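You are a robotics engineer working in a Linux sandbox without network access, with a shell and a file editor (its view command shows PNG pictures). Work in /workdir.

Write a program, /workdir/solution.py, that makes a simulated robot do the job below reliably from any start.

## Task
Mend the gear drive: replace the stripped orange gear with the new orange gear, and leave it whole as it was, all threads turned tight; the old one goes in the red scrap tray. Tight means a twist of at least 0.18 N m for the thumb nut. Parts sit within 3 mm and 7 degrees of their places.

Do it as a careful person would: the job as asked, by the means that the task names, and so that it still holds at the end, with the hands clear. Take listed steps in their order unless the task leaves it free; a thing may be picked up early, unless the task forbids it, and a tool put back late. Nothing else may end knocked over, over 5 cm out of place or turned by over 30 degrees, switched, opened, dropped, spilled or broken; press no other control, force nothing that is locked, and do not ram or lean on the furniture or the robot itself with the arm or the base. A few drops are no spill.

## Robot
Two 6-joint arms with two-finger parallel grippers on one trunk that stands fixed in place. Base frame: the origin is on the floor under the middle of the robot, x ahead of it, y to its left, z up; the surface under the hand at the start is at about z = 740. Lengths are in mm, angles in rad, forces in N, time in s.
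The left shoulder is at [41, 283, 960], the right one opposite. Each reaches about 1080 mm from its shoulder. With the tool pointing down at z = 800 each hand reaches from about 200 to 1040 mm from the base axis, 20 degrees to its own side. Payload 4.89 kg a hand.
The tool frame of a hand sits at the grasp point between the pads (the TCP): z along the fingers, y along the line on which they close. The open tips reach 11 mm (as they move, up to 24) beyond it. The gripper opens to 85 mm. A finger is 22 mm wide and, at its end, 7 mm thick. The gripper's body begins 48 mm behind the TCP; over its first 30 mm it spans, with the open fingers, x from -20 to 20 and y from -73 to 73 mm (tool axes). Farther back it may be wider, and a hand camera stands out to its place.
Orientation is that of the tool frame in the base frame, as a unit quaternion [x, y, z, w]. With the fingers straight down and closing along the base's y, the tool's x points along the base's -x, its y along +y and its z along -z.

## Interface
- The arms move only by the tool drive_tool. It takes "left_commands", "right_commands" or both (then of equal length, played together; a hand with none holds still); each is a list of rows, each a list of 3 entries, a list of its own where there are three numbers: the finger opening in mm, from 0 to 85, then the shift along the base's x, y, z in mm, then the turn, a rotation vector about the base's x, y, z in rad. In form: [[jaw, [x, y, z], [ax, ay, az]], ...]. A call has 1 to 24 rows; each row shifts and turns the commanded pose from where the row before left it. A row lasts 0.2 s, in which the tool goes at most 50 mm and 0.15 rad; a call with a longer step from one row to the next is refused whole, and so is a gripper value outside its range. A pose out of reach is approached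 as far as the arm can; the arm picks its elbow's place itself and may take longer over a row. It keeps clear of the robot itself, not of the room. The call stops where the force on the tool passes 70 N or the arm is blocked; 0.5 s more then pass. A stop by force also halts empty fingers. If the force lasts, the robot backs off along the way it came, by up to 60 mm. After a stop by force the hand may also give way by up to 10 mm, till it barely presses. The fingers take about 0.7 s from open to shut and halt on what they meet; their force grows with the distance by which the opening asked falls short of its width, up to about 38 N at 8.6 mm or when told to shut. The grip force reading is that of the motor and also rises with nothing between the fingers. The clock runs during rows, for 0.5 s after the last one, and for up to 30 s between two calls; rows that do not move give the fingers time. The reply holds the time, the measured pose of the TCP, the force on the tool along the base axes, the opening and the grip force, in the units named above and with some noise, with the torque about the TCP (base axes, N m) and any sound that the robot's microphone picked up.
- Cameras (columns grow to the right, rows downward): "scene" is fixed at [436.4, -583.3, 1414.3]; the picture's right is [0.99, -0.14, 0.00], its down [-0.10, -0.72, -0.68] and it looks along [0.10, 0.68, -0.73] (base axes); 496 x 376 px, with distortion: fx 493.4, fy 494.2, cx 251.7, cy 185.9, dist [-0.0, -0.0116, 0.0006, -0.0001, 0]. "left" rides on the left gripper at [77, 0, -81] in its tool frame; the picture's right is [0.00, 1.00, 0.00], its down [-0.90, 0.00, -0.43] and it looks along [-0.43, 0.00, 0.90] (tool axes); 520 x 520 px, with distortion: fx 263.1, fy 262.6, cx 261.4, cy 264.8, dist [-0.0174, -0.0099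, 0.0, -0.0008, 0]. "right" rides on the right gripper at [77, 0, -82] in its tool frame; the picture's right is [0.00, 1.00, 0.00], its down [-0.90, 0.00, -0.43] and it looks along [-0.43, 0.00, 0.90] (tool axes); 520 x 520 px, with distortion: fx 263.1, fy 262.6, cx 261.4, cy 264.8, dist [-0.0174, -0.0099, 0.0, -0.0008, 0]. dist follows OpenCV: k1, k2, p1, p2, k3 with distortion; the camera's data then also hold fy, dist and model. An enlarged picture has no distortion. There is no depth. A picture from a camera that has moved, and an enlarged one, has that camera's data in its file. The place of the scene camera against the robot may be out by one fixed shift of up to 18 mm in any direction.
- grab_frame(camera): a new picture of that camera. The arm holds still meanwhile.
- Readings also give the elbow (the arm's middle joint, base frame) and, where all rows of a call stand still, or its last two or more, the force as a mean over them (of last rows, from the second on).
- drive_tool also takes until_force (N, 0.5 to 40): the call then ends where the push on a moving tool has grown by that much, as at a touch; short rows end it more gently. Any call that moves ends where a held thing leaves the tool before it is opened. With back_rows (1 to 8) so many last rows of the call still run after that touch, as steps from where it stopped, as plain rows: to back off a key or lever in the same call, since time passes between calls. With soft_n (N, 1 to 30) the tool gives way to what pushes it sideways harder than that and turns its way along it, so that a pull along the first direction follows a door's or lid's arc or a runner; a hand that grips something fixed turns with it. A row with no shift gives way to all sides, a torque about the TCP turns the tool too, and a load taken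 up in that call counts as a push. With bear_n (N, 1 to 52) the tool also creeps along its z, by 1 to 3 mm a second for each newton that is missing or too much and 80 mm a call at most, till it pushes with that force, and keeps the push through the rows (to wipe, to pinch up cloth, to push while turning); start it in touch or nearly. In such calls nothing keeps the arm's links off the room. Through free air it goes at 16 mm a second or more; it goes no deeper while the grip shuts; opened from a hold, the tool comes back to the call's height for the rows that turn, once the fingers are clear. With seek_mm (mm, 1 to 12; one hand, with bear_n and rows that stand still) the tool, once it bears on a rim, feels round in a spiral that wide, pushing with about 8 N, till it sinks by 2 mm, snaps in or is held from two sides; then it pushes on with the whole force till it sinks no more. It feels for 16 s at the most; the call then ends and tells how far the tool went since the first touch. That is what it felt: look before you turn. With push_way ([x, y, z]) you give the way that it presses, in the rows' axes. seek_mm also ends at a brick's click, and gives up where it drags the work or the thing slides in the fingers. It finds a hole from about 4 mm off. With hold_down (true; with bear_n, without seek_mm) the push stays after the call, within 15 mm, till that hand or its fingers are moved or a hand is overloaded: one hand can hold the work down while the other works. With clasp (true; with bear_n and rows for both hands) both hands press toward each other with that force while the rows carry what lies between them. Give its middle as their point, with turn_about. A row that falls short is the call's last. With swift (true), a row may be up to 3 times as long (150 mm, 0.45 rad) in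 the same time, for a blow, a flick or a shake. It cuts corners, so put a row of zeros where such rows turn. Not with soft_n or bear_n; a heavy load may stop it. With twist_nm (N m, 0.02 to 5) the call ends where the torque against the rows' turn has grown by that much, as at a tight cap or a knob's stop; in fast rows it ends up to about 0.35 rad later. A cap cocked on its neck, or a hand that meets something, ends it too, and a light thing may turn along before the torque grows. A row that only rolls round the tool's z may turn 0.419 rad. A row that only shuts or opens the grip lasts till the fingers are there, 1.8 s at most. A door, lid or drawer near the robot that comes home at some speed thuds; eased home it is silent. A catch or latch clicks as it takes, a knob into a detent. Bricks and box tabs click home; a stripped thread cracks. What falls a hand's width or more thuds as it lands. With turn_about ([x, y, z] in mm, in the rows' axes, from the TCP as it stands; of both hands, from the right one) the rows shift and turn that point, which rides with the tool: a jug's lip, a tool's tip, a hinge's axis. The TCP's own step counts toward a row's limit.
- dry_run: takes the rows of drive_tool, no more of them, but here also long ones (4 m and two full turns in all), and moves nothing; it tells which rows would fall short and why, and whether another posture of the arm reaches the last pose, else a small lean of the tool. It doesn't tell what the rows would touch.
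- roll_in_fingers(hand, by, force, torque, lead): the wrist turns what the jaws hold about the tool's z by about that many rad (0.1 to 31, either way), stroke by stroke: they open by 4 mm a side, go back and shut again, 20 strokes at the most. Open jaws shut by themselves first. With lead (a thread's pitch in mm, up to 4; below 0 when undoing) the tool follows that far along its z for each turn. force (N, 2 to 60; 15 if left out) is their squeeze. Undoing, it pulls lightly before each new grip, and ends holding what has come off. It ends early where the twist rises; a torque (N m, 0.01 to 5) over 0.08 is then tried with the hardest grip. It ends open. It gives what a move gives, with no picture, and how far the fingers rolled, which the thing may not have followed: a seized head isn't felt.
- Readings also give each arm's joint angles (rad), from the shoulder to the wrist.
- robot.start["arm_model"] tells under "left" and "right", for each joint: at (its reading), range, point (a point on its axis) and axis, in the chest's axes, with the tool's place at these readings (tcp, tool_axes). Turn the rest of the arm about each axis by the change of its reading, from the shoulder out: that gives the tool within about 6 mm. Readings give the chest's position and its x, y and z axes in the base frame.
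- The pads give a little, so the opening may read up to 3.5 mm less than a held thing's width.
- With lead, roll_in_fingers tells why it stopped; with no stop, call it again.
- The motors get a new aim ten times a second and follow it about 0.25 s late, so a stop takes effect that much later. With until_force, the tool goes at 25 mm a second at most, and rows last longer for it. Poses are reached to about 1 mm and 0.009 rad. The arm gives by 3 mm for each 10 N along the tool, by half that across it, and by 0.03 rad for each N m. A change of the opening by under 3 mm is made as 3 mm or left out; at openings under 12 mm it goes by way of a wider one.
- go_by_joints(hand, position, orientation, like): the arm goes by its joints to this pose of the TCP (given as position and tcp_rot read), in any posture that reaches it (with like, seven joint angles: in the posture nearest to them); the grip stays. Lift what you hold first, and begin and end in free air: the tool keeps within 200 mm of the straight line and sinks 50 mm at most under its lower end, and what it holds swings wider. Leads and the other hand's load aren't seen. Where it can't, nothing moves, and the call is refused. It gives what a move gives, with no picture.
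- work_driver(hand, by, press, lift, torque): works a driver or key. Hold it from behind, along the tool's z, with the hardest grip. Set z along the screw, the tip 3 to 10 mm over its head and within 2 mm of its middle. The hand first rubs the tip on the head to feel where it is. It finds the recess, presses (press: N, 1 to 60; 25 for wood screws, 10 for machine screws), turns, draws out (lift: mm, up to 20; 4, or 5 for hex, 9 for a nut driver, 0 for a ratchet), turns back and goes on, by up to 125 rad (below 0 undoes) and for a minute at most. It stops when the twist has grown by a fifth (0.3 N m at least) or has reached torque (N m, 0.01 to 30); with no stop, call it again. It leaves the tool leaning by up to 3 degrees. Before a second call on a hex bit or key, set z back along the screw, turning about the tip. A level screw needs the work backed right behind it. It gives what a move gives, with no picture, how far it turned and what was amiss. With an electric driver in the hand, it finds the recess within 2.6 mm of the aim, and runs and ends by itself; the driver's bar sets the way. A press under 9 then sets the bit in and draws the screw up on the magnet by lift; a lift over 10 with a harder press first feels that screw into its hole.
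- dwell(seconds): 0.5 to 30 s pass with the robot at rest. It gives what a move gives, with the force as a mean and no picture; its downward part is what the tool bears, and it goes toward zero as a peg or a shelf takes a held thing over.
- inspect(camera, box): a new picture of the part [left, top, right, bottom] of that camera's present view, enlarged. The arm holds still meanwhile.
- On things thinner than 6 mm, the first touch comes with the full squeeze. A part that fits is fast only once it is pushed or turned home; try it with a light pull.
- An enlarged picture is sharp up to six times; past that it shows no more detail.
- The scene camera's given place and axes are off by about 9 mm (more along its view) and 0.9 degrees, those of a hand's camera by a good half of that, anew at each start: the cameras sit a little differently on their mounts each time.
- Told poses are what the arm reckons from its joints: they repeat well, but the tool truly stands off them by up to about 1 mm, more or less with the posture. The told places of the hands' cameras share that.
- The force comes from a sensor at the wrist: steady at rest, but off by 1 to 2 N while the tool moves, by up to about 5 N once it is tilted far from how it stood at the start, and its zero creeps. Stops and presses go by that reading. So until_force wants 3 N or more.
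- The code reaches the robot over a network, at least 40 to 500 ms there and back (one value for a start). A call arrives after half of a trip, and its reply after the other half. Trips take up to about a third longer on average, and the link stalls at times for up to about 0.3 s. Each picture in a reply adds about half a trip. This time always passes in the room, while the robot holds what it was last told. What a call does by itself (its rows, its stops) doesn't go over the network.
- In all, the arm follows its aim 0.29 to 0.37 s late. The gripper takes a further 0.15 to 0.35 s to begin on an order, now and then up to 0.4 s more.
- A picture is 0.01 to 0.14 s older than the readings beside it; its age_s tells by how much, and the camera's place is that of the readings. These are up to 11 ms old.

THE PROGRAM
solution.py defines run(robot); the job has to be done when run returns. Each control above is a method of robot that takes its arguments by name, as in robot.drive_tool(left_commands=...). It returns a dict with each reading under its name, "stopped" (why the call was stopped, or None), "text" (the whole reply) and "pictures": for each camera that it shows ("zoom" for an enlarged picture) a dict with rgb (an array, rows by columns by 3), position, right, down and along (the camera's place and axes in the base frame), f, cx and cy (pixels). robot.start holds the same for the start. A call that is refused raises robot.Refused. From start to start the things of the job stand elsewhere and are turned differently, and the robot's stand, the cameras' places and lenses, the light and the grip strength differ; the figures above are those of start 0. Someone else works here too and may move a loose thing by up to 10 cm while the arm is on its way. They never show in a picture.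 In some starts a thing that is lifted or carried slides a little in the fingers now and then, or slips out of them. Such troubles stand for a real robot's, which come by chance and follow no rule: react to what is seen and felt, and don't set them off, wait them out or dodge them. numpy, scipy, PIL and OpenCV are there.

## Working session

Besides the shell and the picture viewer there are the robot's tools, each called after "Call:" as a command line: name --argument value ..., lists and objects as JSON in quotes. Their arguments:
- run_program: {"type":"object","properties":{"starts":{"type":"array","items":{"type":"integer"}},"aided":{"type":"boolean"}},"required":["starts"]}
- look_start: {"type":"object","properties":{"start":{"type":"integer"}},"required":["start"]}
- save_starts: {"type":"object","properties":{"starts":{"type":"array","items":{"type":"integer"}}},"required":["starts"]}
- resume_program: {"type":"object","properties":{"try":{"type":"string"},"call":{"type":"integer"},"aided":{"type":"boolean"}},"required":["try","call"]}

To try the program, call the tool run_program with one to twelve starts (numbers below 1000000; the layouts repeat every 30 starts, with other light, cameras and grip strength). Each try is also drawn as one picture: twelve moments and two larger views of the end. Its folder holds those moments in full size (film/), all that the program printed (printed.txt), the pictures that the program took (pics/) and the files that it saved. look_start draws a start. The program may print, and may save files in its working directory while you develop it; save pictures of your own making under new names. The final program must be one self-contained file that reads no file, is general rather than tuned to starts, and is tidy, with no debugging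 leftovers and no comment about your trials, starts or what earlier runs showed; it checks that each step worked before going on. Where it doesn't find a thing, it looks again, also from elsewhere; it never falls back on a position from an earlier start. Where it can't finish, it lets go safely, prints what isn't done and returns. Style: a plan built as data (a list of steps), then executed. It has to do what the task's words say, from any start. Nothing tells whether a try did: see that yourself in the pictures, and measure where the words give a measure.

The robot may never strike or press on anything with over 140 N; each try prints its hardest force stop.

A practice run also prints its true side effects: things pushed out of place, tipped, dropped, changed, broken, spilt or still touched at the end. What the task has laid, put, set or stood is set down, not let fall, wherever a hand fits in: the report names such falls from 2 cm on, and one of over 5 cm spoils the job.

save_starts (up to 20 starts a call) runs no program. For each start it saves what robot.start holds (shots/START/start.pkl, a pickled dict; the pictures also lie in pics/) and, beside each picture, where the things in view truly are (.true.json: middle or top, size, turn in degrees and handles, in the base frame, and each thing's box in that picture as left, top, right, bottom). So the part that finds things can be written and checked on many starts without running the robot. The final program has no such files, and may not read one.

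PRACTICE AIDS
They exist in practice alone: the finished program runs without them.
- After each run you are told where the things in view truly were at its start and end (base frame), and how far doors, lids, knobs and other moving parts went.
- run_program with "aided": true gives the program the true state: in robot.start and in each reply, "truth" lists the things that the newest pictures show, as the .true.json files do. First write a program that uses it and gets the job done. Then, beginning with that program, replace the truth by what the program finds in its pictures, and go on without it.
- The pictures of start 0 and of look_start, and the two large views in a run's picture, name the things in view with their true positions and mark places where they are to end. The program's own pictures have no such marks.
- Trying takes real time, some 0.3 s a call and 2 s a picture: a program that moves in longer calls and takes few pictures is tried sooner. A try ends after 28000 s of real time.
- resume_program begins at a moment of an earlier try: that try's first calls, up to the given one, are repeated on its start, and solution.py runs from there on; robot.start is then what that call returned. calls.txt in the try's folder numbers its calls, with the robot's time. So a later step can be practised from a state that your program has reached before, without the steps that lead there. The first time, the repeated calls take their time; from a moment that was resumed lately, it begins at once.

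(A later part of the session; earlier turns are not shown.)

View /workdir/dev/m0.png

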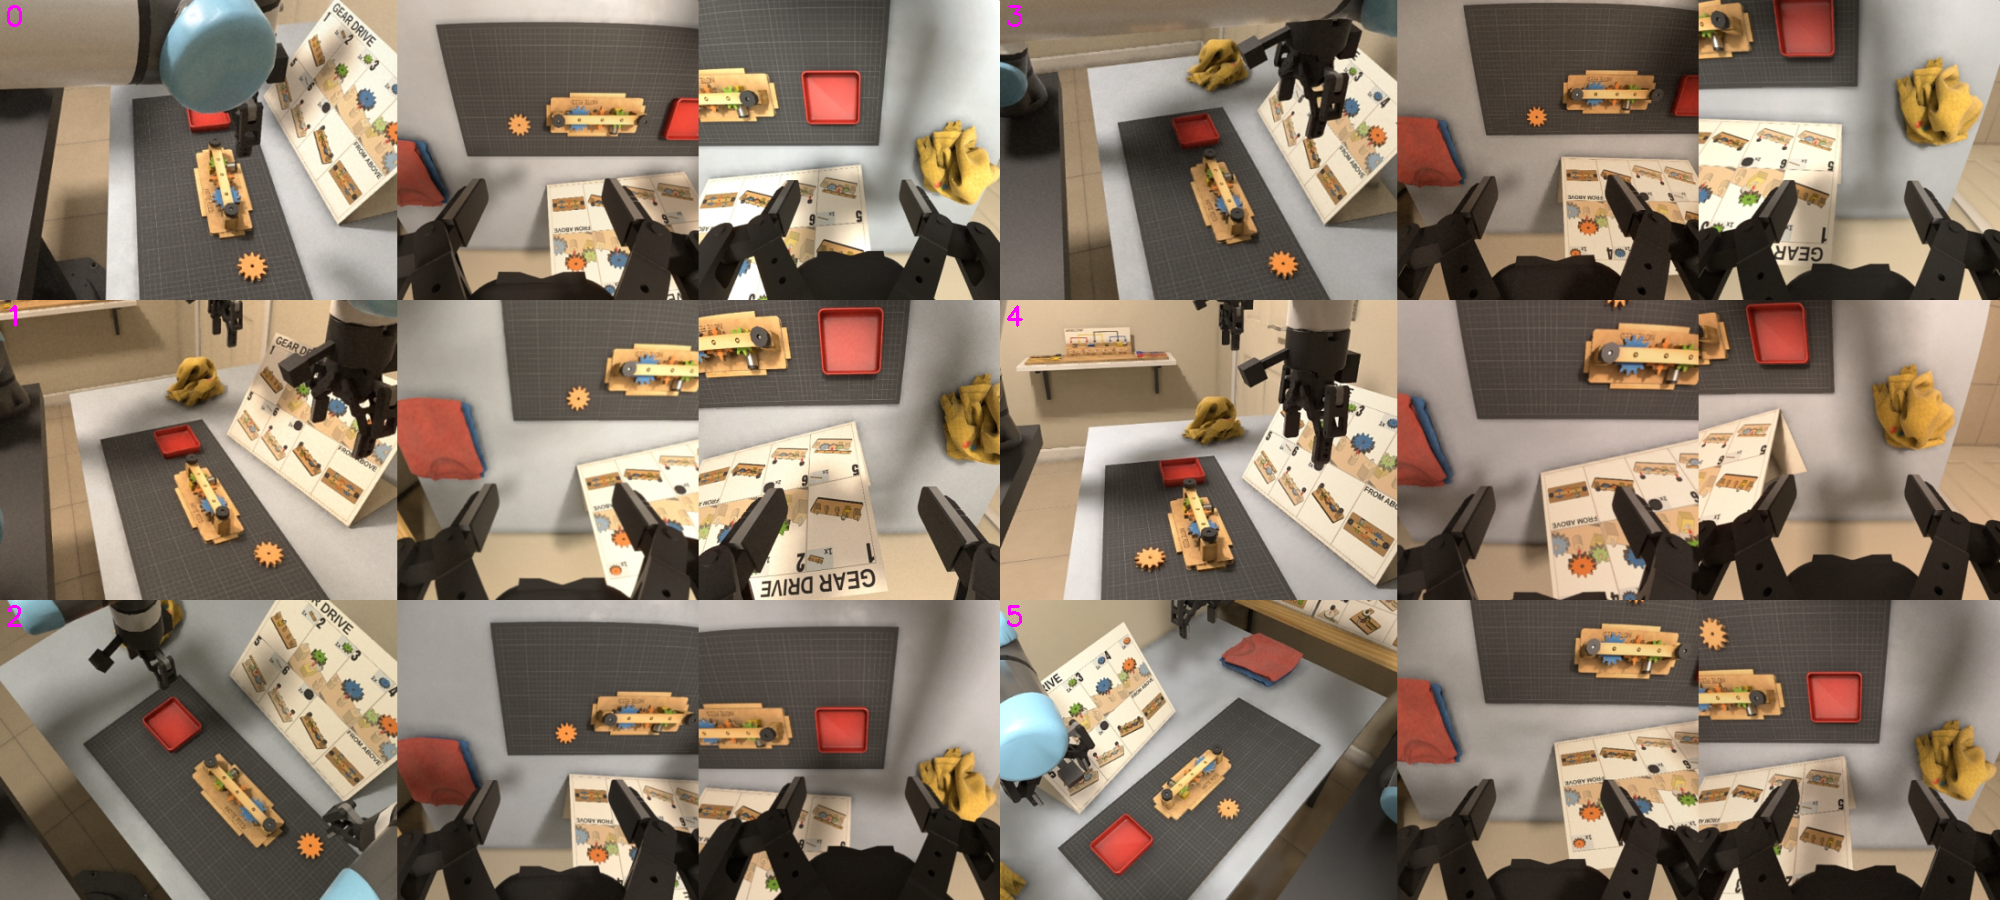

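View /workdir/dev/m2.png

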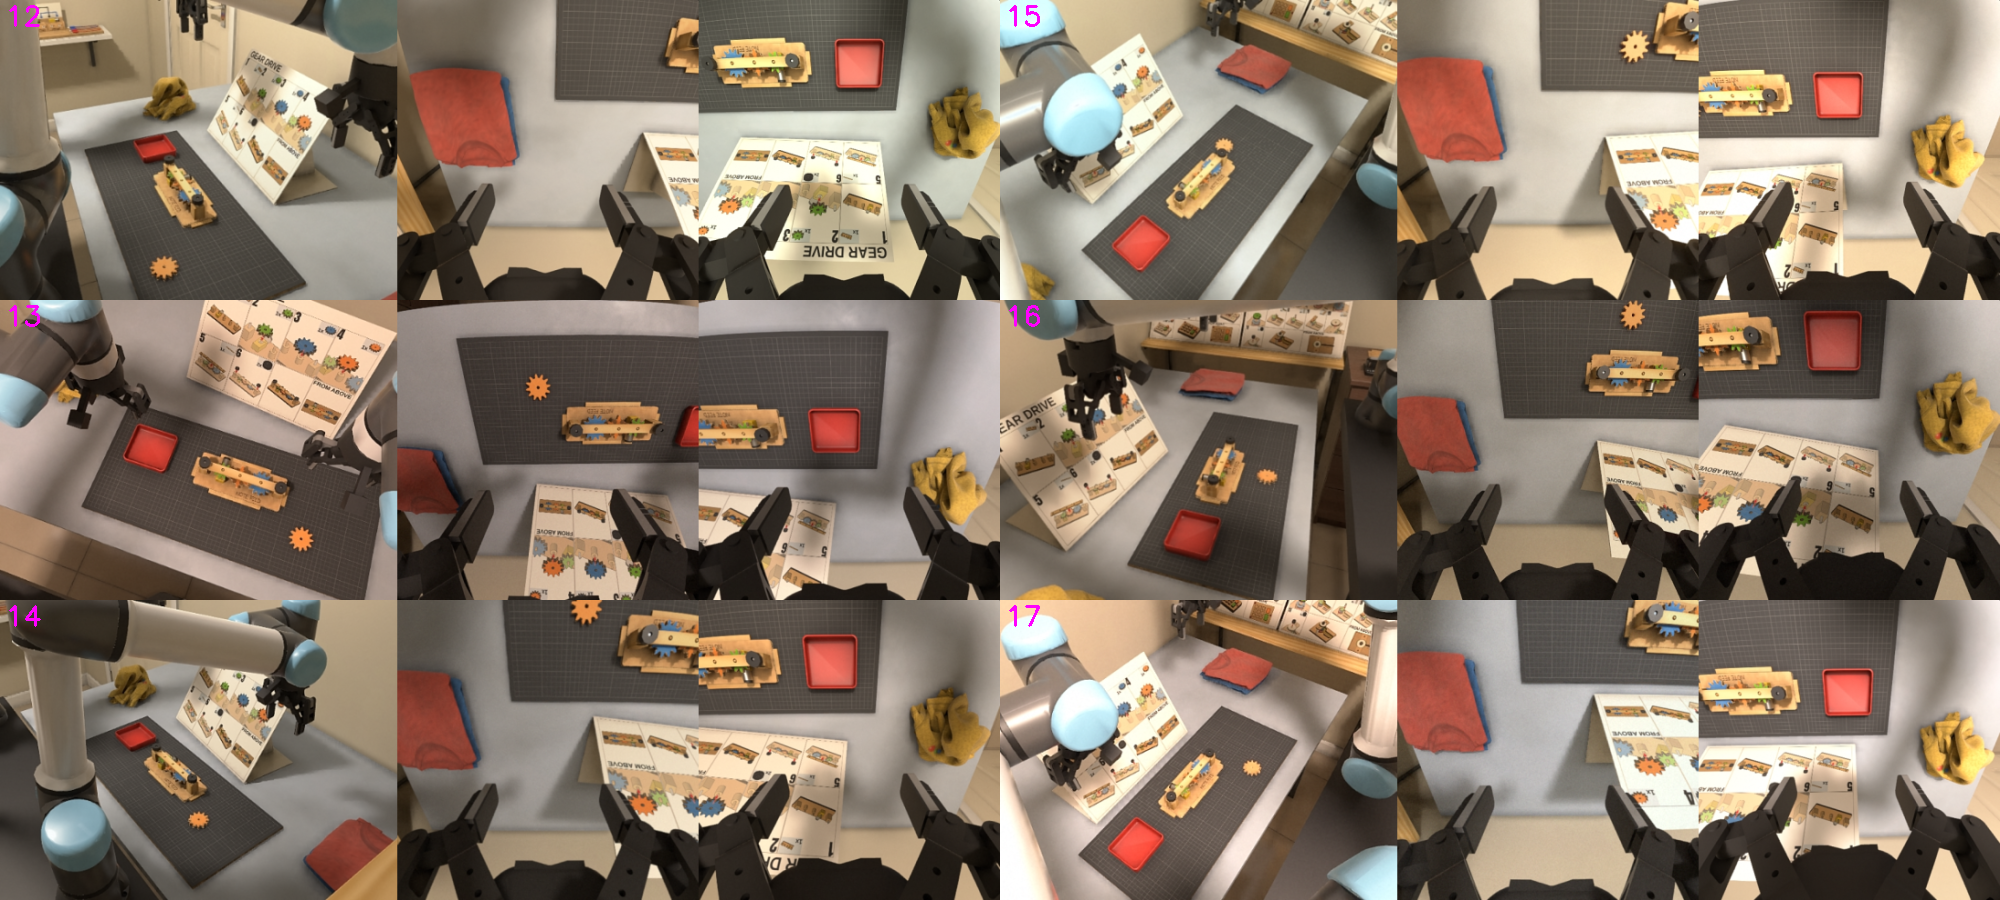

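```bash
cd /workdir; cat > dev/summ2.py <<'E'
import json,pickle,glob,numpy as np
for s in range(30):
    th={}
    for c in ['scene','left','right']:
        for t in json.load(open(f'shots/{s}/pics/000_{c}.true.json'))['things']:
            if 'centre' in t: th[t['name']]=t
    d=pickle.load(open(f'shots/{s}/start.pkl','rb'))
    b=np.array(th['wooden strip']['centre'])
    def r(n):
        if n not in th: return None
        return (np.array(th[n]['centre'])-b)[:2].astype(int).tolist(), int(th[n]['yaw'])
    print(s,b[:2].astype(int),th['wooden strip']['yaw'],'new',r('new orange gear'),'tray',r('red scrap tray'),'leaf',r('gear drive leaflet'),'old',r('stripped orange gear'),'blue',r('large blue gear'),'gr',r('small green gear'),len(th))
E
python3 dev/summ2.py
```

```text
0 [540 -60] -90.0 new ([23, -186], -132) tray ([5, 235], -90) leaf ([288, 101], -84) old ([0, 4], -90) blue ([0, -47], -90) gr ([0, 47], -70) 11
1 [ 490 -110] -90.0 new ([60, -177], 28) tray ([5, 235], -90) leaf ([295, 60], -76) old ([0, 5], -90) blue ([0, -46], -90) gr ([0, 47], -70) 13
2 [540 -60] -90.0 new ([48, -179], -151) tray ([5, 235], -90) leaf ([291, 39], -94) old ([0, 4], -90) blue ([0, -47], -90) gr ([0, 47], -70) 11
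3 [490 -10] -90.0 new ([61, -189], 134) tray ([5, 235], -90) leaf ([294, 87], -92) old ([0, 4], -90) blue ([0, -47], -90) gr ([0, 47], -70) 11
4 [540 -10] -90.0 new ([-101, -72], 83) tray ([5, 235], -90) leaf ([297, 22], -76) old ([0, 4], -90) blue ([0, -47], -90) gr ([0, 47], -70) 13
5 [ 490 -110] -90.0 new ([-117, 0], 60) tray ([5, 235], -90) leaf ([283, 63], -80) old ([0, 4], -90) blue ([0, -47], -90) gr ([0, 47], -70) 11
6 [440 -10] -90.0 new ([-57, -215], -56) tray ([5, 235], -90) leaf ([299, 53], -92) old ([0, 4], -90) blue ([0, -47], -90) gr ([0, 47], -70) 13
7 [ 440 -110] -90.0 new ([-45, -186], 139) tray ([5, 235], -90) leaf ([266, 81], -92) old ([0, 4], -90) blue ([0, -47], -90) gr ([0, 47], -70) 11
8 [ 540 -210] -90.0 new ([52, -170], -106) tray ([5, 235], -90) leaf ([270, 96], -95) old ([0, 5], -90) blue ([0, -46], -90) gr ([0, 47], -70) 13
9 [ 540 -160] -90.0 new ([-93, -31], 6) tray ([5, 235], -90) leaf ([259, 76], -91) old ([0, 5], -90) blue ([0, -46], -90) gr ([0, 47], -70) 11
10 [ 490 -110] -90.0 new ([-110, -177], -74) tray ([5, 235], -90) leaf ([260, 29], -83) old ([0, 5], -90) blue ([0, -46], -90) gr ([0, 47], -70) 13
11 [ 490 -110] -90.0 new ([92, -60], 15) tray ([5, 235], -90) leaf ([306, 55], -101) old ([0, 4], -90) blue ([0, -47], -90) gr ([0, 47], -70) 13
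12 [ 440 -160] -90.0 new ([-120, -202], 160) tray ([5, 235], -90) leaf ([296, 90], -92) old ([0, 5], -90) blue ([0, -46], -90) gr ([0, 47], -70) 12
13 [540 -60] -90.0 new ([-86, -174], -141) tray ([5, 235], -90) leaf ([306, 6], -97) old ([0, 4], -90) blue ([0, -47], -90) gr ([0, 47], -70) 11
14 [ 440 -160] -90.0 new ([-52, -189], 50) tray ([5, 235], -90) leaf ([266, 48], -96) old ([0, 4], -90) blue ([0, -47], -90) gr ([0, 47], -70) 13
15 [ 490 -110] -90.0 new ([33, -155], 76) tray ([5, 235], -90) leaf ([307, 35], -86) old ([0, 4], -90) blue ([0, -47], -90) gr ([0, 47], -70) 13
16 [490 -60] -90.0 new ([-122, -24], 144) tray ([5, 235], -90) leaf ([314, 126], -100) old ([0, 4], -90) blue ([0, -47], -90) gr ([0, 47], -70) 11
17 [ 490 -110] -90.0 new ([-118, -151], -31) tray ([5, 235], -90) leaf ([237, 42], -90) old ([0, 4], -90) blue ([0, -47], -90) gr ([0, 47], -70) 13
18 [ 490 -110] -90.0 new ([55, -190], -11) tray ([5, 235], -90) leaf ([278, 51], -89) old ([0, 4], -90) blue ([0, -47], -90) gr ([0, 47], -70) 11
19 [ 490 -110] -90.0 new ([29, -171], -24) tray ([5, 235], -90) leaf ([276, 56], -100) old ([0, 5], -90) blue ([0, -46], -90) gr ([0, 47], -70) 13
20 [ 440 -210] -90.0 new ([-104, -38], 135) tray ([5, 235], -90) leaf ([276, 45], -98) old ([0, 5], -90) blue ([0, -46], -90) gr ([0, 47], -70) 13
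21 [ 440 -210] -90.0 new ([-103, -59], -100) tray ([5, 235], -90) leaf ([293, 75], -91) old ([0, 5], -90) blue ([0, -46], -90) gr ([0, 47], -70) 11
22 [ 590 -110] -90.0 new ([-1, -166], -43) tray ([5, 235], -90) leaf ([254, 18], -89) old ([0, 4], -90) blue ([0, -47], -90) gr ([0, 47], -70) 11
23 [ 590 -210] -90.0 new ([-122, -34], 28) tray ([-16, 183], 91) leaf ([290, 60], -106) old ([0, 4], -90) blue ([0, -47], -90) gr ([0, 47], -70) 11
24 [ 540 -160] -90.0 new ([-122, -78], 19) tray ([5, 235], -90) leaf ([278, 116], -82) old ([0, 5], -90) blue ([0, -46], -90) gr ([0, 47], -70) 13
25 [ 590 -210] -90.0 new ([-110, -53], -156) tray ([5, 235], -90) leaf ([286, 10], -88) old ([0, 4], -90) blue ([0, -47], -90) gr ([0, 47], -70) 13
26 [ 440 -210] -90.0 new ([1, -216], 46) tray ([5, 235], -90) leaf ([280, 138], -91) old ([0, 5], -90) blue ([0, -46], -90) gr ([0, 47], -70) 11
27 [ 440 -160] -90.0 new ([-98, -133], 101) tray ([-32, 176], -178) leaf ([282, 65], -85) old ([0, 5], -90) blue ([0, -46], -90) gr ([0, 47], -70) 13
28 [ 540 -160] -90.0 new ([-77, -201], -122) tray ([5, 235], -90) leaf ([313, 47], -95) old ([0, 5], -90) blue ([0, -46], -90) gr ([0, 47], -70) 12
29 [440 -10] -90.0 new ([-75, -158], 68) tray ([5, 235], -90) leaf ([249, 36], -90) old ([0, 4], -90) blue ([0, -47], -90) gr ([0, 47], -70) 11
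```

```bash
cd /workdir; cat > dev/base.py <<'E'
import numpy as np, cv2, pickle
from scipy.spatial.transform import Rotation as Rot
from PIL import Image
DOWN = Rot.from_quat([0,1,0,0])
class Arm:
    def __init__(s, robot, side):
        s.r=robot; s.side=side; s.last=robot.start
        s.p=np.array(robot.start[side+'_position'],float); s.R=Rot.from_quat(robot.start[side+'_tcp_rot']); s.jaw=min(85,robot.start[side+'_finger_gap'])
    def sync(s,o):
        s.last=o
        s.p=np.array(o[s.side+'_position'],float); s.R=Rot.from_quat(o[s.side+'_tcp_rot'])
    def go(s,p=None,R=None,jaw=None,step=40,astep=0.14,extra=0,**kw):
        p=s.p if p is None else np.array(p,float); R=s.R if R is None else R
        if jaw is not None: s.jaw=jaw
        d=p-s.p; w=(R*s.R.inv()).as_rotvec()
        n=max(1,int(np.ceil(np.linalg.norm(d)/step)),int(np.ceil(np.linalg.norm(w)/astep)))
        rows=[[s.jaw,(d/n).tolist(),(w/n).tolist()] for _ in range(n)]+[[s.jaw,[0,0,0],[0,0,0]]]*extra
        while rows:
            o=s.r.drive_tool(**{s.side+'_commands':rows[:24]},**kw); rows=rows[24:]
            if o['stopped']: break
        s.sync(o)
        return o
    def show(s,tag=''):
        o=s.last;k=s.side
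        print(tag,'t',o['clock'],'p',o[k+'_position'],'F',o[k+'_force'],'M',o[k+'_moment'],'gap',o[k+'_finger_gap'],'gf',o[k+'_grip_force'],'stop',o['stopped'])
def tool(yaw=0,pitch=0):
    return Rot.from_euler('z',yaw,degrees=True)*Rot.from_euler('y',pitch,degrees=True)*DOWN
def proj(pic,P):
    d=np.array(P,float)-pic['position']
    x=d@pic['right']/(d@pic['along']); y=d@pic['down']/(d@pic['along'])
    return pic['cx']+pic['f']*x, pic['cy']+pic.get('fy',pic['f'])*y
def zoom(robot,cam,P,half,pic=None):
    if pic is None: pic=robot.grab_frame(camera=cam)['pictures'][cam]
    u,v=proj(pic,P); h=pic['f']*half/np.linalg.norm(np.array(P)-pic['position'])
    H,W=pic['rgb'].shape[:2]
    o=robot.inspect(camera=cam,box=[int(max(0,u-h)),int(max(0,v-h)),int(min(W,u+h)),int(min(H,v+h))])
    return o['pictures']['zoom']
E
cat dev/base.py > solution.py; cat >> solution.py <<'E'
def run(robot):
    a=Arm(robot,'right')
    C=np.array([540,-60,790.])
    o=a.go([560,-60,900],extra=2); print(o['text']); print(o['pictures'].keys())
    pic=robot.grab_frame(camera='right')['pictures']['right']
    z=zoom(robot,'right',C,130,pic); print({k:(v if k!='rgb' else v.shape) for k,v in z.items()})
    zoom(robot,'right',C+[0,-70,0],55,pic)
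    zoom(robot,'right',C+[0,0,0],55,pic)
    zoom(robot,'right',C+[0,70,0],55,pic)
    # leaflet
    a.go([560,0,930],tool(0,-45),extra=2)
    pic=robot.grab_frame(camera='right')['pictures']['right']
    zoom(robot,'right',[800,140,870],120,pic)
    zoom(robot,'right',[800,-60,870],120,pic)
    # low view from the front
    a.go([490,-60,850],tool(0,-35),extra=2)
    pic=robot.grab_frame(camera='right')['pictures']['right']
    zoom(robot,'right',C+[0,-70,-10],55,pic)
    zoom(robot,'right',C+[0,0,-10],55,pic)
    zoom(robot,'right',C+[0,70,-10],55,pic)
    a.go([540,-60,900],tool(0,0),extra=2)
E
```

```text
(no output)
```

Call:
run_program --starts '[0]' --aided true

```text
start 0: the program ran to its end; ended at 11 s after 16 calls; force stops 0; side effects: none; picture: runs/003_start0/film.png
truly, at the start (base frame, mm): small green gear middle [540.0, -13.0, 782.0], turned -70.0 degrees; new orange gear middle [563.0, -246.0, 752.0], turned -132.0 degrees; large blue gear middle [540.0, -107.0, 782.0], turned -90.0 degrees; wooden strip middle [540.0, -60.0, 792.0], turned -90.0 degrees; thumb nut middle [540.0, 32.0, 802.0], turned -90.0 degrees; thumb nut middle [540.0, -152.0, 802.0], turned -90.0 degrees; stripped orange gear middle [540.0, -56.0, 782.0], turned -90.0 degrees; red scrap tray top [545.0, 175.0, 752.0], turned -90.0 degrees; red scrap tray middle [545.0, 175.0, 760.0], turned -90.0 degrees; drive base middle [540.0, -60.0, 777.0], turned -90.0 degrees; black work board middle [505.0, -60.0, 747.0], turned -90.0 degrees; gear drive leaflet middle [828.0, 41.0, 873.0], turned -84.0 degrees; yellow painting t-shirt middle [705.0, 471.0, 775.0], its own corners (two of the hem, then the upper outer ends) [[710.0, 552.0, 742.0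], [728.0, 476.0, 741.0], [607.0, 455.0, 741.0], [778.0, 532.0, 743.0]], the middle of its top edge [652.0, 379.0, 742.0], 17% lying open
truly, at the end (base frame, mm): small green gear middle [540.0, -13.0, 782.0], turned -70.0 degrees; new orange gear middle [563.0, -246.0, 752.0], turned -132.0 degrees; large blue gear middle [540.0, -107.0, 782.0], turned -90.0 degrees; wooden strip middle [540.0, -60.0, 792.0], turned -90.0 degrees; thumb nut middle [540.0, 32.0, 802.0], turned -90.0 degrees; thumb nut middle [540.0, -152.0, 802.0], turned -90.0 degrees; stripped orange gear middle [540.0, -56.0, 782.0], turned -90.0 degrees; red scrap tray top [545.0, 175.0, 752.0], turned -90.0 degrees; drive base middle [540.0, -60.0, 777.0], turned -90.0 degrees; black work board middle [505.0, -60.0, 747.0], turned -90.0 degrees; red scrap tray middle [545.0, 175.0, 760.0], turned -90.0 degrees; gear drive leaflet middle [828.0, 41.0, 873.0], turned -84.0 degrees; yellow painting t-shirt middle [705.0, 471.0, 775.0], its own corners (two of the hem, then the upper outer ends) [[710.0, 552.0, 742.0], [728.0, 476.0, 741.0], [607.0, 455.0, 741.0], [778.0, 532.0, 743.0]], the middle of its top edge [652.0, 379.0, 742.0], 17% lying open
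clock: 2.2
left_position: [595.5, 209.8, 994.4]
left_tcp_rot: [0.0, 1.0, 0.0, 0.0]
left_force: [0.0, 0.1, -0.2]
left_mean force: [-0.02, 0.03, 0.03]
left_moment: [-0.02, 0.01, 0.0]
left_finger_gap: 85.3
left_grip_force: 0.1
left_joint angles: [0.14, 0.22, 0.0, 1.712, 1.932, 1.571, 0.14]
left_elbow: [151.0, 399.9, 1375.1]
right_position: [559.8, -59.9, 899.9]
right_tcp_rot: [0.0, 1.0, 0.0, 0.0]
right_force: [-0.6, 0.4, 0.0]
right_mean force: [-0.27, 1.11, -0.41]
right_moment: [-0.07, -0.09, 0.02]
right_finger_gap: 85.3
right_grip_force: 0.1
right_joint angles: [0.405, 0.408, 0.0, 1.721, 2.129, 1.571, 0.405]
right_elbow: [213.0, -346.9, 1349.8]
right joints allow a turn about the tool's z of: [2.618, -3.316]
chest position: [0.1, 0.1, 960.0]
chest axes: [[1.0, 0.0, 0.0], [0.0, 1.0, 0.0], [0.0, 0.0, 1.0]]
dict_keys([])
{'position': array([482.7, -59.9, 982.2]), 'right': array([-7.e-04,  1.e+00,  1.e-04]), 'down': array([9.032e-01, 6.000e-04, 4.293e-01]), 'along': array([ 4.293e-01,  5.000e-04, -9.032e-01]), 'f': 387.9, 'cx': 260.6, 'cy': 324.7, 'age_s': 0.031, 'rgb': (520, 520, 3)}
```

```bash
cd /workdir; ls -R runs/003_start0 | head -80; cat runs/003_start0/calls.txt; cat runs/003_start0/pics/*zoom.json | head -c 2000
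```

```text
runs/003_start0:
calls.txt
film
film.png
pics
printed.txt
solution.py

runs/003_start0/film:
00_0s.png
01_0s.png
02_6s.png
03_6s.png
04_6s.png
05_6s.png
06_11s.png
07_11s.png
08_11s.png
09_11s.png
10_11s.png
11_11s.png

runs/003_start0/pics:
000_left.json
000_left.png
000_right.json
000_right.png
000_scene.json
000_scene.png
002_right.json
002_right.png
003_zoom.json
003_zoom.png
004_zoom.json
004_zoom.png
005_zoom.json
005_zoom.png
006_zoom.json
006_zoom.png
009_right.json
009_right.png
010_zoom.json
010_zoom.png
011_zoom.json
011_zoom.png
013_right.json
013_right.png
014_zoom.json
014_zoom.png
015_zoom.json
015_zoom.png
016_zoom.json
016_zoom.png
1 2.2 s drive_tool
2 2.3 s grab_frame
3 2.5 s inspect
4 2.7 s inspect
5 2.8 s inspect
6 3.0 s inspect
7 5.5 s drive_tool
8 5.6 s grab_frame
9 5.8 s inspect
10 6.0 s inspect
11 8.1 s drive_tool
12 8.2 s grab_frame
13 8.3 s inspect
14 8.5 s inspect
15 8.7 s inspect
16 11.0 s drive_tool
{"position": [482.7, -59.9, 982.2], "right": [-0.0007, 1.0, 0.0001], "down": [0.9032, 0.0006, 0.4293], "along": [0.4293, 0.0005, -0.9032], "f": 387.9, "cx": 260.6, "cy": 324.7, "age_s": 0.031}{"position": [482.7, -59.9, 982.3], "right": [-0.0007, 1.0, 0.0001], "down": [0.9031, 0.0006, 0.4294], "along": [0.4294, 0.0004, -0.9031], "f": 985.8, "cx": 613.3, "cy": 417.1, "age_s": 0.045}{"position": [482.8, -59.9, 982.3], "right": [-0.0006, 1.0, 0.0001], "down": [0.9031, 0.0006, 0.4294], "along": [0.4294, 0.0004, -0.9031], "f": 937.0, "cx": 262.9, "cy": 408.4, "age_s": 0.024}{"position": [482.7, -59.9, 982.3], "right": [-0.0007, 1.0, 0.0001], "down": [0.9031, 0.0007, 0.4294], "along": [0.4294, 0.0004, -0.9031], "f": 981.3, "cx": -88.1, "cy": 416.7, "age_s": 0.037}{"position": [447.5, -0.4, 934.2], "right": [-0.0024, 1.0, -0.0011], "down": [0.3341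, 0.0017, 0.9425], "along": [0.9425, 0.0019, -0.3341], "f": 814.5, "cx": -66.9, "cy": 126.0, "age_s": 0.045}{"position": [447.5, -0.4, 934.1], "right": [-0.0024, 1.0, -0.0011], "down": [0.3342, 0.0018, 0.9425], "along": [0.9425, 0.0019, -0.3342], "f": 777.6, "cx": 395.5, "cy": 133.2, "age_s": 0.035}{"position": [380.3, -59.8, 872.9], "right": [0.0016, 1.0, 0.0029], "down": [0.4965, -0.0034, 0.868], "along": [0.868, 0.0001, -0.4965], "f": 925.3, "cx": 616.1, "cy": 266.3, "age_s": 0.024}{"position": [380.4, -59.8, 872.9], "right": [0.0016, 1.0, 0.0029], "down": [0.4965, -0.0034, 0.868], "along": [0.868, 0.0001, -0.4965], "f": 866.4, "cx": 262.6, "cy": 267.4, "age_s": 0.037}{"position": [380.3, -59.7, 872.9], "right": [0.0016, 1.0, 0.0029], "down": [0.4966, -0.0033, 0.868], "along": [0.868, 0.0001, -0.4966], "f": 915.7, "cx": -89.3, "cy": 269.8, "age_s": 0.027}
```

```bash
cd /workdir; cat > dev/tile.py <<'E'
import sys,numpy as np,cv2
from PIL import Image
out=sys.argv[1]; ncol=int(sys.argv[2]); size=int(sys.argv[3]); fs=sys.argv[4:]
ims=[]
for f in fs:
    im=np.array(Image.open(f).convert('RGB')); s=size/max(im.shape[:2])
    im=cv2.resize(im,None,fx=s,fy=s,interpolation=cv2.INTER_AREA if s<1 else cv2.INTER_CUBIC)
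    c=np.zeros((size,size,3),np.uint8); c[:im.shape[0],:im.shape[1]]=im[:size,:size]
    cv2.putText(c,f.split('/')[-1][:-4],(3,14),0,0.45,(0,255,255),1)
    ims.append(c)
while len(ims)%ncol: ims.append(np.zeros_like(ims[0]))
Image.fromarray(np.vstack([np.hstack(ims[i:i+ncol]) for i in range(0,len(ims),ncol)])).save(out)
E
P=runs/003_start0/pics; python3 dev/tile.py dev/t.png 3 520 $P/00[456]_zoom.png $P/01[456]_zoom.png;  python3 dev/tile.py dev/t2.png 3 520 $P/01[01]_zoom.png $P/002_right.png
```

```text
(no output)
```

View /workdir/dev/t.png

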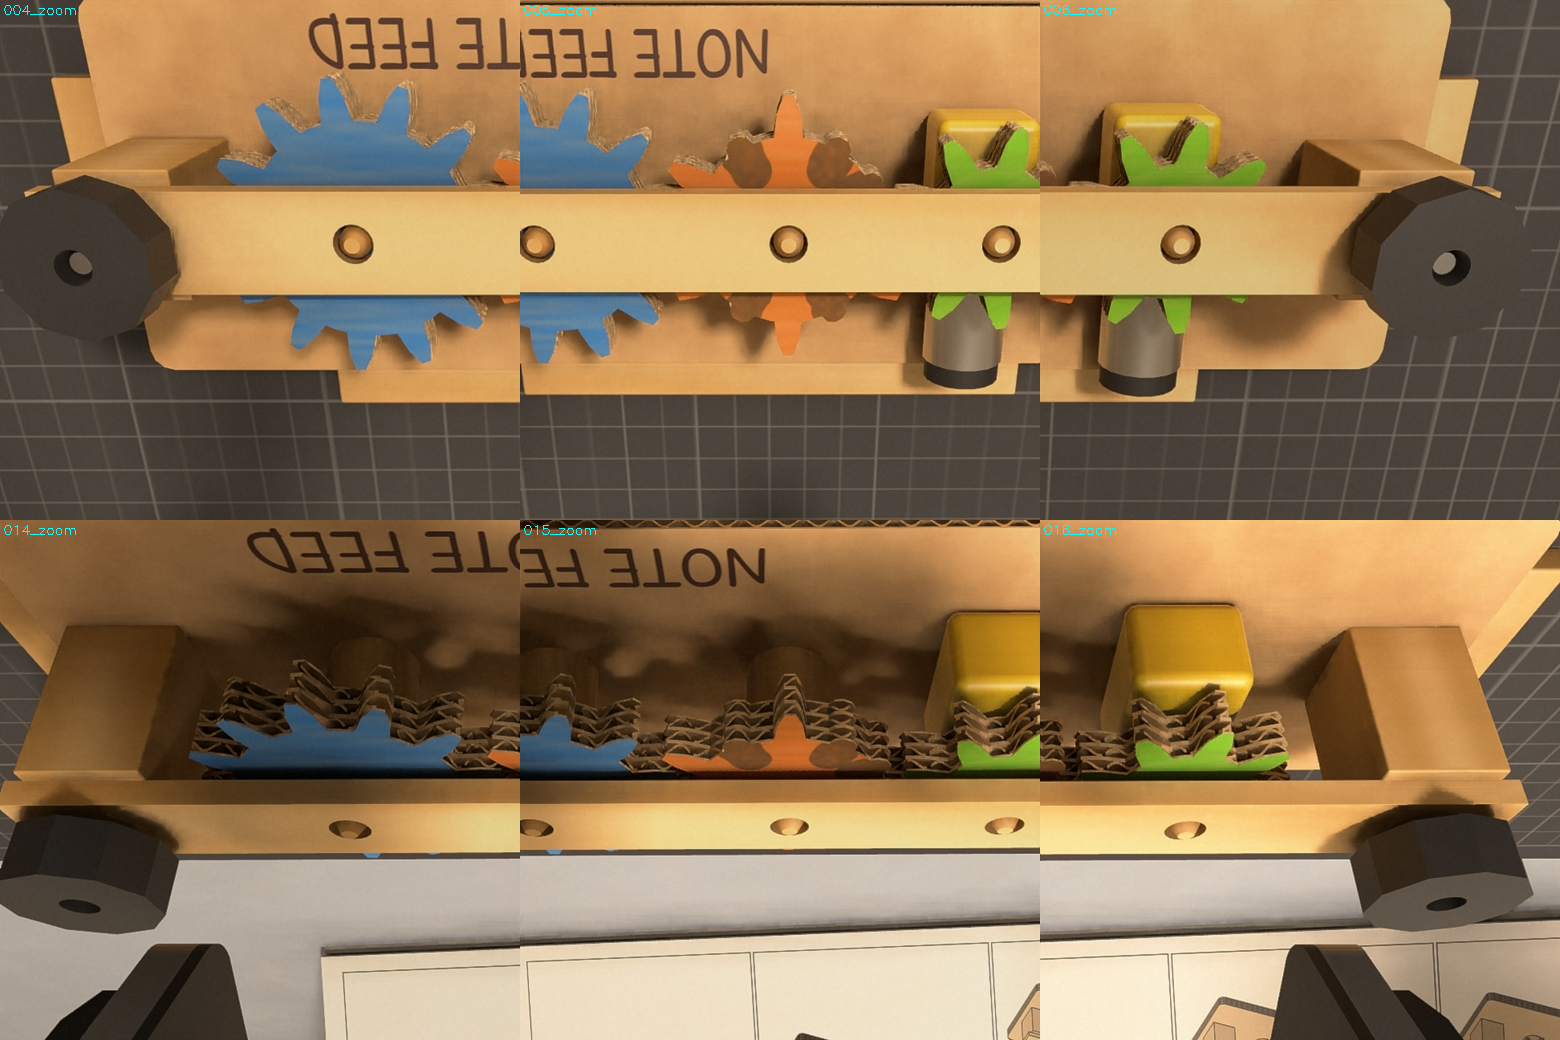

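View /workdir/dev/t2.png

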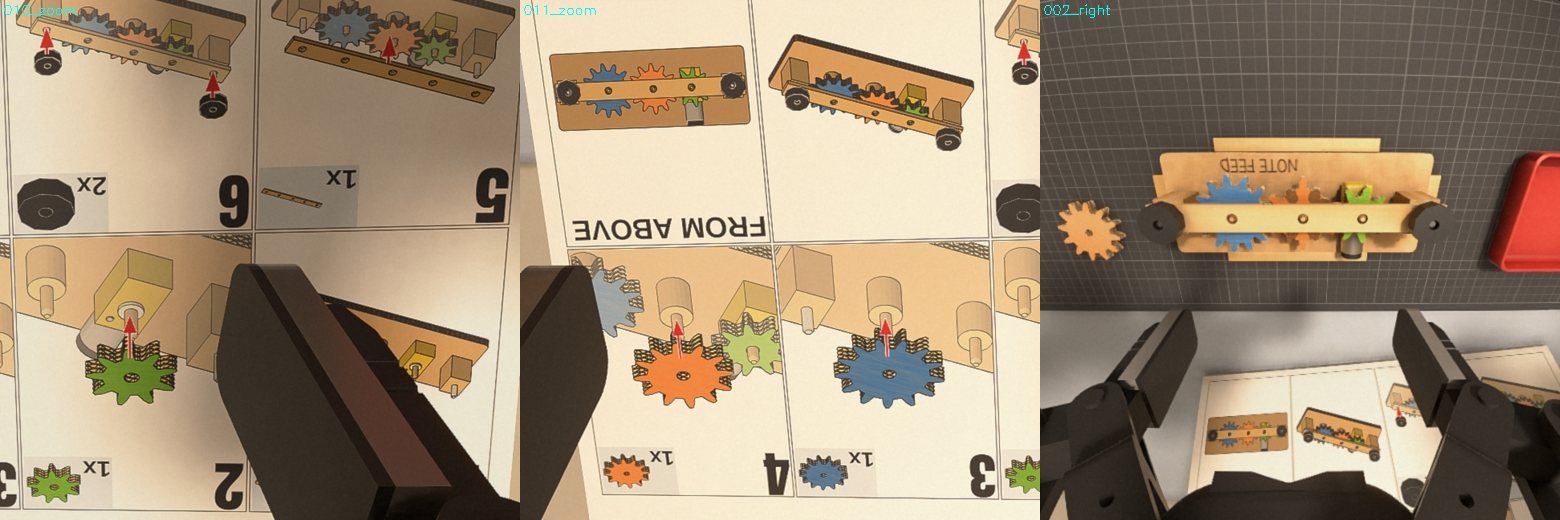

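```bash
cd /workdir; cat dev/base.py > solution.py; cat >> solution.py <<'E'
def short(o):
    print('   >>',[l for l in o['text'].split('\n') if not l.startswith(('left_','chest','right_joint','right_elbow','right_tcp','right_mean'))])
def run(robot):
    a=Arm(robot,'right')
    a.go([430,-100,820],extra=1)
    for g in (85,65,55,36,28,20):
        a.go([430,-100,778],jaw=g,extra=4)
        a.go([430,-100,750],step=2,until_force=4); a.show(f'touch {g}')
        o=robot.dwell(seconds=0.5); a.sync(o); a.show('  dwell')
        a.go([430,-100,778])
    a.go([430,-100,860],jaw=42)
    a.go([540,-152,860],extra=1)
    pic=robot.grab_frame(camera='right')['pictures']['right']
    zoom(robot,'right',[540,-152,805],35,pic)
    a.go([540,-152,821.5],step=10,extra=2); a.show('at nut')
    a.go(jaw=24,extra=3); a.show('grip')
    pic=robot.grab_frame(camera='right')['pictures']['right']
    zoom(robot,'right',[540,-152,805],35,pic)
    for i in range(4):
        o=robot.roll_in_fingers(hand='right',by=-12,force=30,lead=-1.0); a.sync(o); short(o); print(o['right_tcp_rot'])
        zoom(robot,'right',a.p+[0,0,-16],35)
        if o['right_grip_force']>5: break
E
```

```text
(no output)
```

Call:
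run_program --starts '[0]' --aided true

```text
start 0: the program ran to its end; ended at 267 s after 45 calls; force stops 0; side effects: gd nut1 is still touched; picture: runs/004_start0/film.png
truly, at the start (base frame, mm): small green gear middle [540.0, -13.0, 782.0], turned -70.0 degrees; new orange gear middle [563.0, -246.0, 752.0], turned -132.0 degrees; large blue gear middle [540.0, -107.0, 782.0], turned -90.0 degrees; wooden strip middle [540.0, -60.0, 792.0], turned -90.0 degrees; thumb nut middle [540.0, 32.0, 802.0], turned -90.0 degrees; thumb nut middle [540.0, -152.0, 802.0], turned -90.0 degrees; stripped orange gear middle [540.0, -56.0, 782.0], turned -90.0 degrees; red scrap tray top [545.0, 175.0, 752.0], turned -90.0 degrees; red scrap tray middle [545.0, 175.0, 760.0], turned -90.0 degrees; drive base middle [540.0, -60.0, 777.0], turned -90.0 degrees; black work board middle [505.0, -60.0, 747.0], turned -90.0 degrees; gear drive leaflet middle [828.0, 41.0, 873.0], turned -84.0 degrees; yellow painting t-shirt middle [705.0, 471.0, 775.0], its own corners (two of the hem, then the upper outer ends) [[710.0, 552.0, 742.0], [728.0, 476.0, 741.0], [607.0, 455.0, 741.0], [778.0, 532.0, 743.0]], the middle of its top edge [652.0, 379.0, 742.0], 17% lying open
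truly, at the end (base frame, mm): small green gear middle [540.0, -14.0, 782.0], turned -70.0 degrees; new orange gear middle [563.0, -246.0, 752.0], turned -132.0 degrees; large blue gear middle [540.0, -106.0, 782.0], turned -90.0 degrees; wooden strip middle [540.0, -60.0, 792.0], turned -90.0 degrees; thumb nut middle [540.0, 32.0, 802.0], turned -90.0 degrees; thumb nut middle [540.0, -152.0, 813.0], turned 71.0 degrees; stripped orange gear middle [540.0, -56.0, 782.0], turned -90.0 degrees; red scrap tray top [545.0, 175.0, 752.0], turned -90.0 degrees; drive base middle [540.0, -60.0, 777.0], turned -90.0 degrees; black work board middle [505.0, -60.0, 747.0], turned -90.0 degrees; red scrap tray middle [545.0, 175.0, 760.0], turned -90.0 degrees; gear drive leaflet middle [828.0, 41.0, 873.0], turned -84.0 degrees; yellow painting t-shirt middle [705.0, 471.0, 775.0], its own corners (two of the hem, then the upper outer ends) [[710.0, 552.0, 742.0], [728.0, 476.0, 741.0], [607.0, 455.0, 741.0], [778.0, 532.0, 743.0]], the middle of its top edge [652.0, 379.0, 742.0], 17% lying open
-99.9, 767.9] F [-0.1, 0.6, 0.5] M [-0.09, 0.01, -0.01] gap 55.1 gf 0.1 stop None
touch 36 t 27.2 p [430.2, -99.9, 770.7] F [-0.3, 1.7, 0.9] M [-0.23, -0.08, 0.0] gap 36.5 gf 0.0 stop stopped in row 6 (right hand): the force on the tool changed by as much as was asked; the commanded pose now lies on the row's line, as far along as the tool got
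  dwell t 28.3 p [430.2, -99.9, 770.7] F [-0.2, 1.3, 1.0] M [-0.2, -0.02, 0.0] gap 36.5 gf 0.1 stop None
touch 28 t 33.3 p [429.9, -100.1, 771.4] F [-0.4, 0.7, 0.5] M [-0.11, -0.06, 0.0] gap 28.4 gf 0.0 stop stopped in row 6 (right hand): the force on the tool changed by as much as was asked; the commanded pose now lies on the row's line, as far along as the tool got
  dwell t 34.4 p [429.8, -100.2, 771.4] F [-0.6, 0.7, -0.1] M [-0.12, -0.08, 0.02] gap 28.4 gf 0.1 stop None
touch 20 t 39.4 p [429.6, -100.0, 772.0] F [-0.4, 0.9, 0.9] M [-0.13, -0.08, 0.03] gap 20.5 gf 0.0 stop stopped in row 6 (right hand): the force on the tool changed by as much as was asked; the commanded pose now lies on the row's line, as far along as the tool got
  dwell t 40.5 p [429.5, -100.0, 772.1] F [-0.6, 0.7, 0.8] M [-0.1, -0.08, 0.02] gap 20.5 gf 0.0 stop None
at nut t 47.1 p [540.4, -151.9, 821.9] F [0.2, 1.0, 0.3] M [-0.13, 0.03, 0.0] gap 42.4 gf 0.2 stop None
grip t 49.1 p [540.3, -152.0, 822.0] F [0.3, 1.2, 0.2] M [-0.11, 0.05, 0.01] gap 28.1 gf 17.5 stop None
   >> ['clock: 108.7', 'right_position: [540.5, -152.4, 826.2]', 'right_force: [0.0, 0.7, -0.5]', 'right_moment: [-0.09, 0.02, -0.01]', 'right_finger_gap: 42.1', 'right_grip_force: 0.0', 'fingers rolled: -12.008', 'strokes: 5']
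[0.959, -0.283, -0.001, -0.001]
   >> ['clock: 178.0', 'right_position: [540.1, -151.7, 831.4]', 'right_force: [-0.3, 0.1, -0.3]', 'right_moment: [-0.02, -0.05, 0.01]', 'right_finger_gap: 42.1', 'right_grip_force: 0.1', 'fingers rolled: -12.008', 'strokes: 5']
[0.84, -0.542, -0.005, -0.001]
   >> ['clock: 246.8', 'right_position: [539.8, -152.5, 835.8]', 'right_force: [-0.4, 0.5, -0.4]', 'right_moment: [-0.06, -0.05, 0.0]', 'right_finger_gap: 41.6', 'right_grip_force: 0.1', 'fingers rolled: -12.008', 'strokes: 5']
[-0.656, 0.755, 0.003, -0.002]
   >> ['clock: 266.8', 'right_position: [539.9, -152.6, 841.5]', 'right_force: [-0.2, -0.1, -0.6]', 'right_moment: [0.02, -0.03, 0.0]', 'right_finger_gap: 28.1', 'right_grip_force: 37.2', 'fingers rolled: -4.538', 'strokes: 2', 'stopped: it has come off its thread and is still held']
[0.987, -0.16, -0.006, 0.003]
```

```bash
cd /workdir; R=runs/004_start0; head -8 $R/printed.txt | cut -c1-150; ls $R/pics | grep png | tr '\n' ' '; python3 dev/tile.py dev/t.png 3 420 $R/pics/*zoom.png
```

```text
touch 85 t 7.5 p [429.7, -99.9, 758.7] F [-0.1, 0.6, 0.9] M [-0.07, -0.03, -0.01] gap 85.3 gf 0.0 stop stopped in row 12 (right hand): the force on th
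  dwell t 8.6 p [429.7, -99.9, 758.7] F [-0.3, 0.1, 0.4] M [-0.04, -0.06, 0.0] gap 85.3 gf 0.1 stop None
touch 65 t 14.2 p [430.7, -100.0, 765.2] F [0.1, 1.6, 1.5] M [-0.2, 0.05, 0.02] gap 65.1 gf 0.1 stop stopped in row 9 (right hand): the force on the t
  dwell t 15.3 p [430.6, -100.0, 765.2] F [0.2, 1.5, 1.0] M [-0.22, 0.02, 0.01] gap 65.1 gf 0.1 stop None
touch 55 t 20.8 p [429.5, -99.9, 767.9] F [-0.2, 0.8, 0.7] M [-0.12, -0.02, 0.0] gap 55.1 gf 0.0 stop stopped in row 8 (right hand): the force on the 
  dwell t 21.9 p [429.4, -99.9, 767.9] F [-0.1, 0.6, 0.5] M [-0.09, 0.01, -0.01] gap 55.1 gf 0.1 stop None
touch 36 t 27.2 p [430.2, -99.9, 770.7] F [-0.3, 1.7, 0.9] M [-0.23, -0.08, 0.0] gap 36.5 gf 0.0 stop stopped in row 6 (right hand): the force on the 
  dwell t 28.3 p [430.2, -99.9, 770.7] F [-0.2, 1.3, 1.0] M [-0.2, -0.02, 0.0] gap 36.5 gf 0.1 stop None
000_left.png 000_right.png 000_scene.png 035_right.png 036_zoom.png 039_right.png 040_zoom.png 043_right.png 044_zoom.png 047_right.png 048_zoom.png 051_right.png 052_zoom.png 055_right.png 056_zoom.png 
```

View /workdir/dev/t.png

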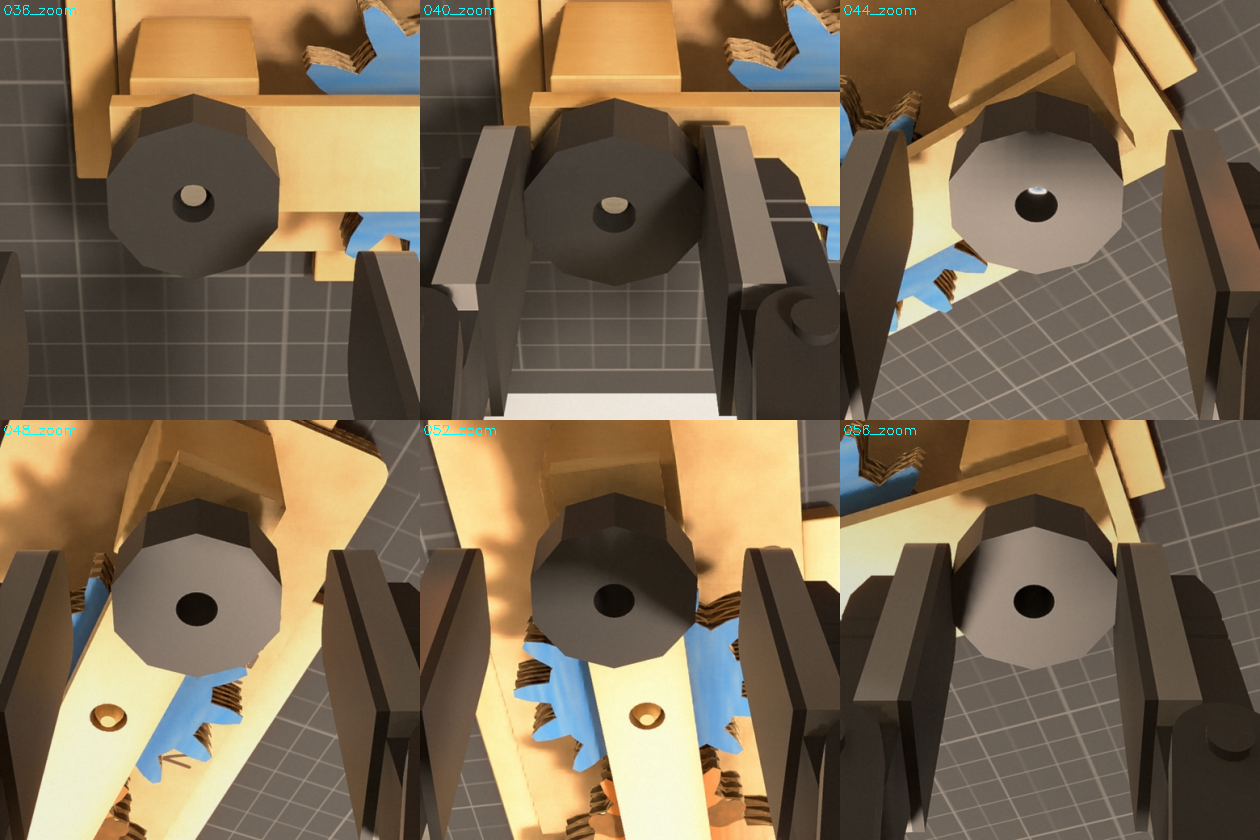

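```bash
cd /workdir; cat >> dev/base.py <<'E'
def short(o):
    print('   >>',[l for l in o['text'].split('\n') if not l.startswith(('left_','chest','right_joint','right_elbow','right_tcp','right_mean'))])
def truth(o,name):
    return [(t['centre'],t['yaw'],t.get('tilt')) for t in o.get('truth',[]) if name in t['name'] and 'centre' in t]
def roll(a,ang,dz=0,jaw=None,step=0.41,extra=0,**kw):
    if jaw is not None: a.jaw=jaw
    n=int(np.ceil(abs(ang)/step))
    rows=[[a.jaw,[0,0,dz/n],[0,0,-ang/n]] for _ in range(n)]+[[a.jaw,[0,0,0],[0,0,0]]]*extra
    o=a.r.drive_tool(**{a.side+'_commands':rows},**kw); a.sync(o); return o
def q7(a): return a.last[a.side+'_joint angles'][6]
E
cat dev/base.py > solution.py; cat >> solution.py <<'E'
def run(robot):
    a=Arm(robot,'right')
    a.go([540,-152,860],jaw=42,extra=1)
    a.go([540,-152,821.5],step=10,extra=2); a.show('at nut')
    roll(a,4*0.6283); print(q7(a))
    for i in range(9):
        a.go(jaw=10,extra=1); a.show('grip')
        o=roll(a,-5.655,dz=1.35,extra=2); a.show('undone'); print(q7(a),o['right_mean force'])
        o=robot.grab_frame(camera='right'); print(truth(o,'nut'))
        o=robot.drive_tool(right_commands=[[10,[0,0,1.5],[0,0,0]]]+[[10,[0,0,0],[0,0,0]]]*3); a.sync(o); a.show('  pull')
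        free=o['right_force'][2]>-2
        o=robot.drive_tool(right_commands=[[10,[0,0,-1.5],[0,0,0]]]); a.sync(o)
        if free and i>4: break
        a.go(jaw=38,extra=1)
        roll(a,5.655)
    a.go(a.p+[0,0,15],step=3,until_force=6); a.show('lift')
    a.go(R=tool(0))
    zoom(robot,'right',a.p+[0,0,-16],35)
E
```

```text
(no output)
```

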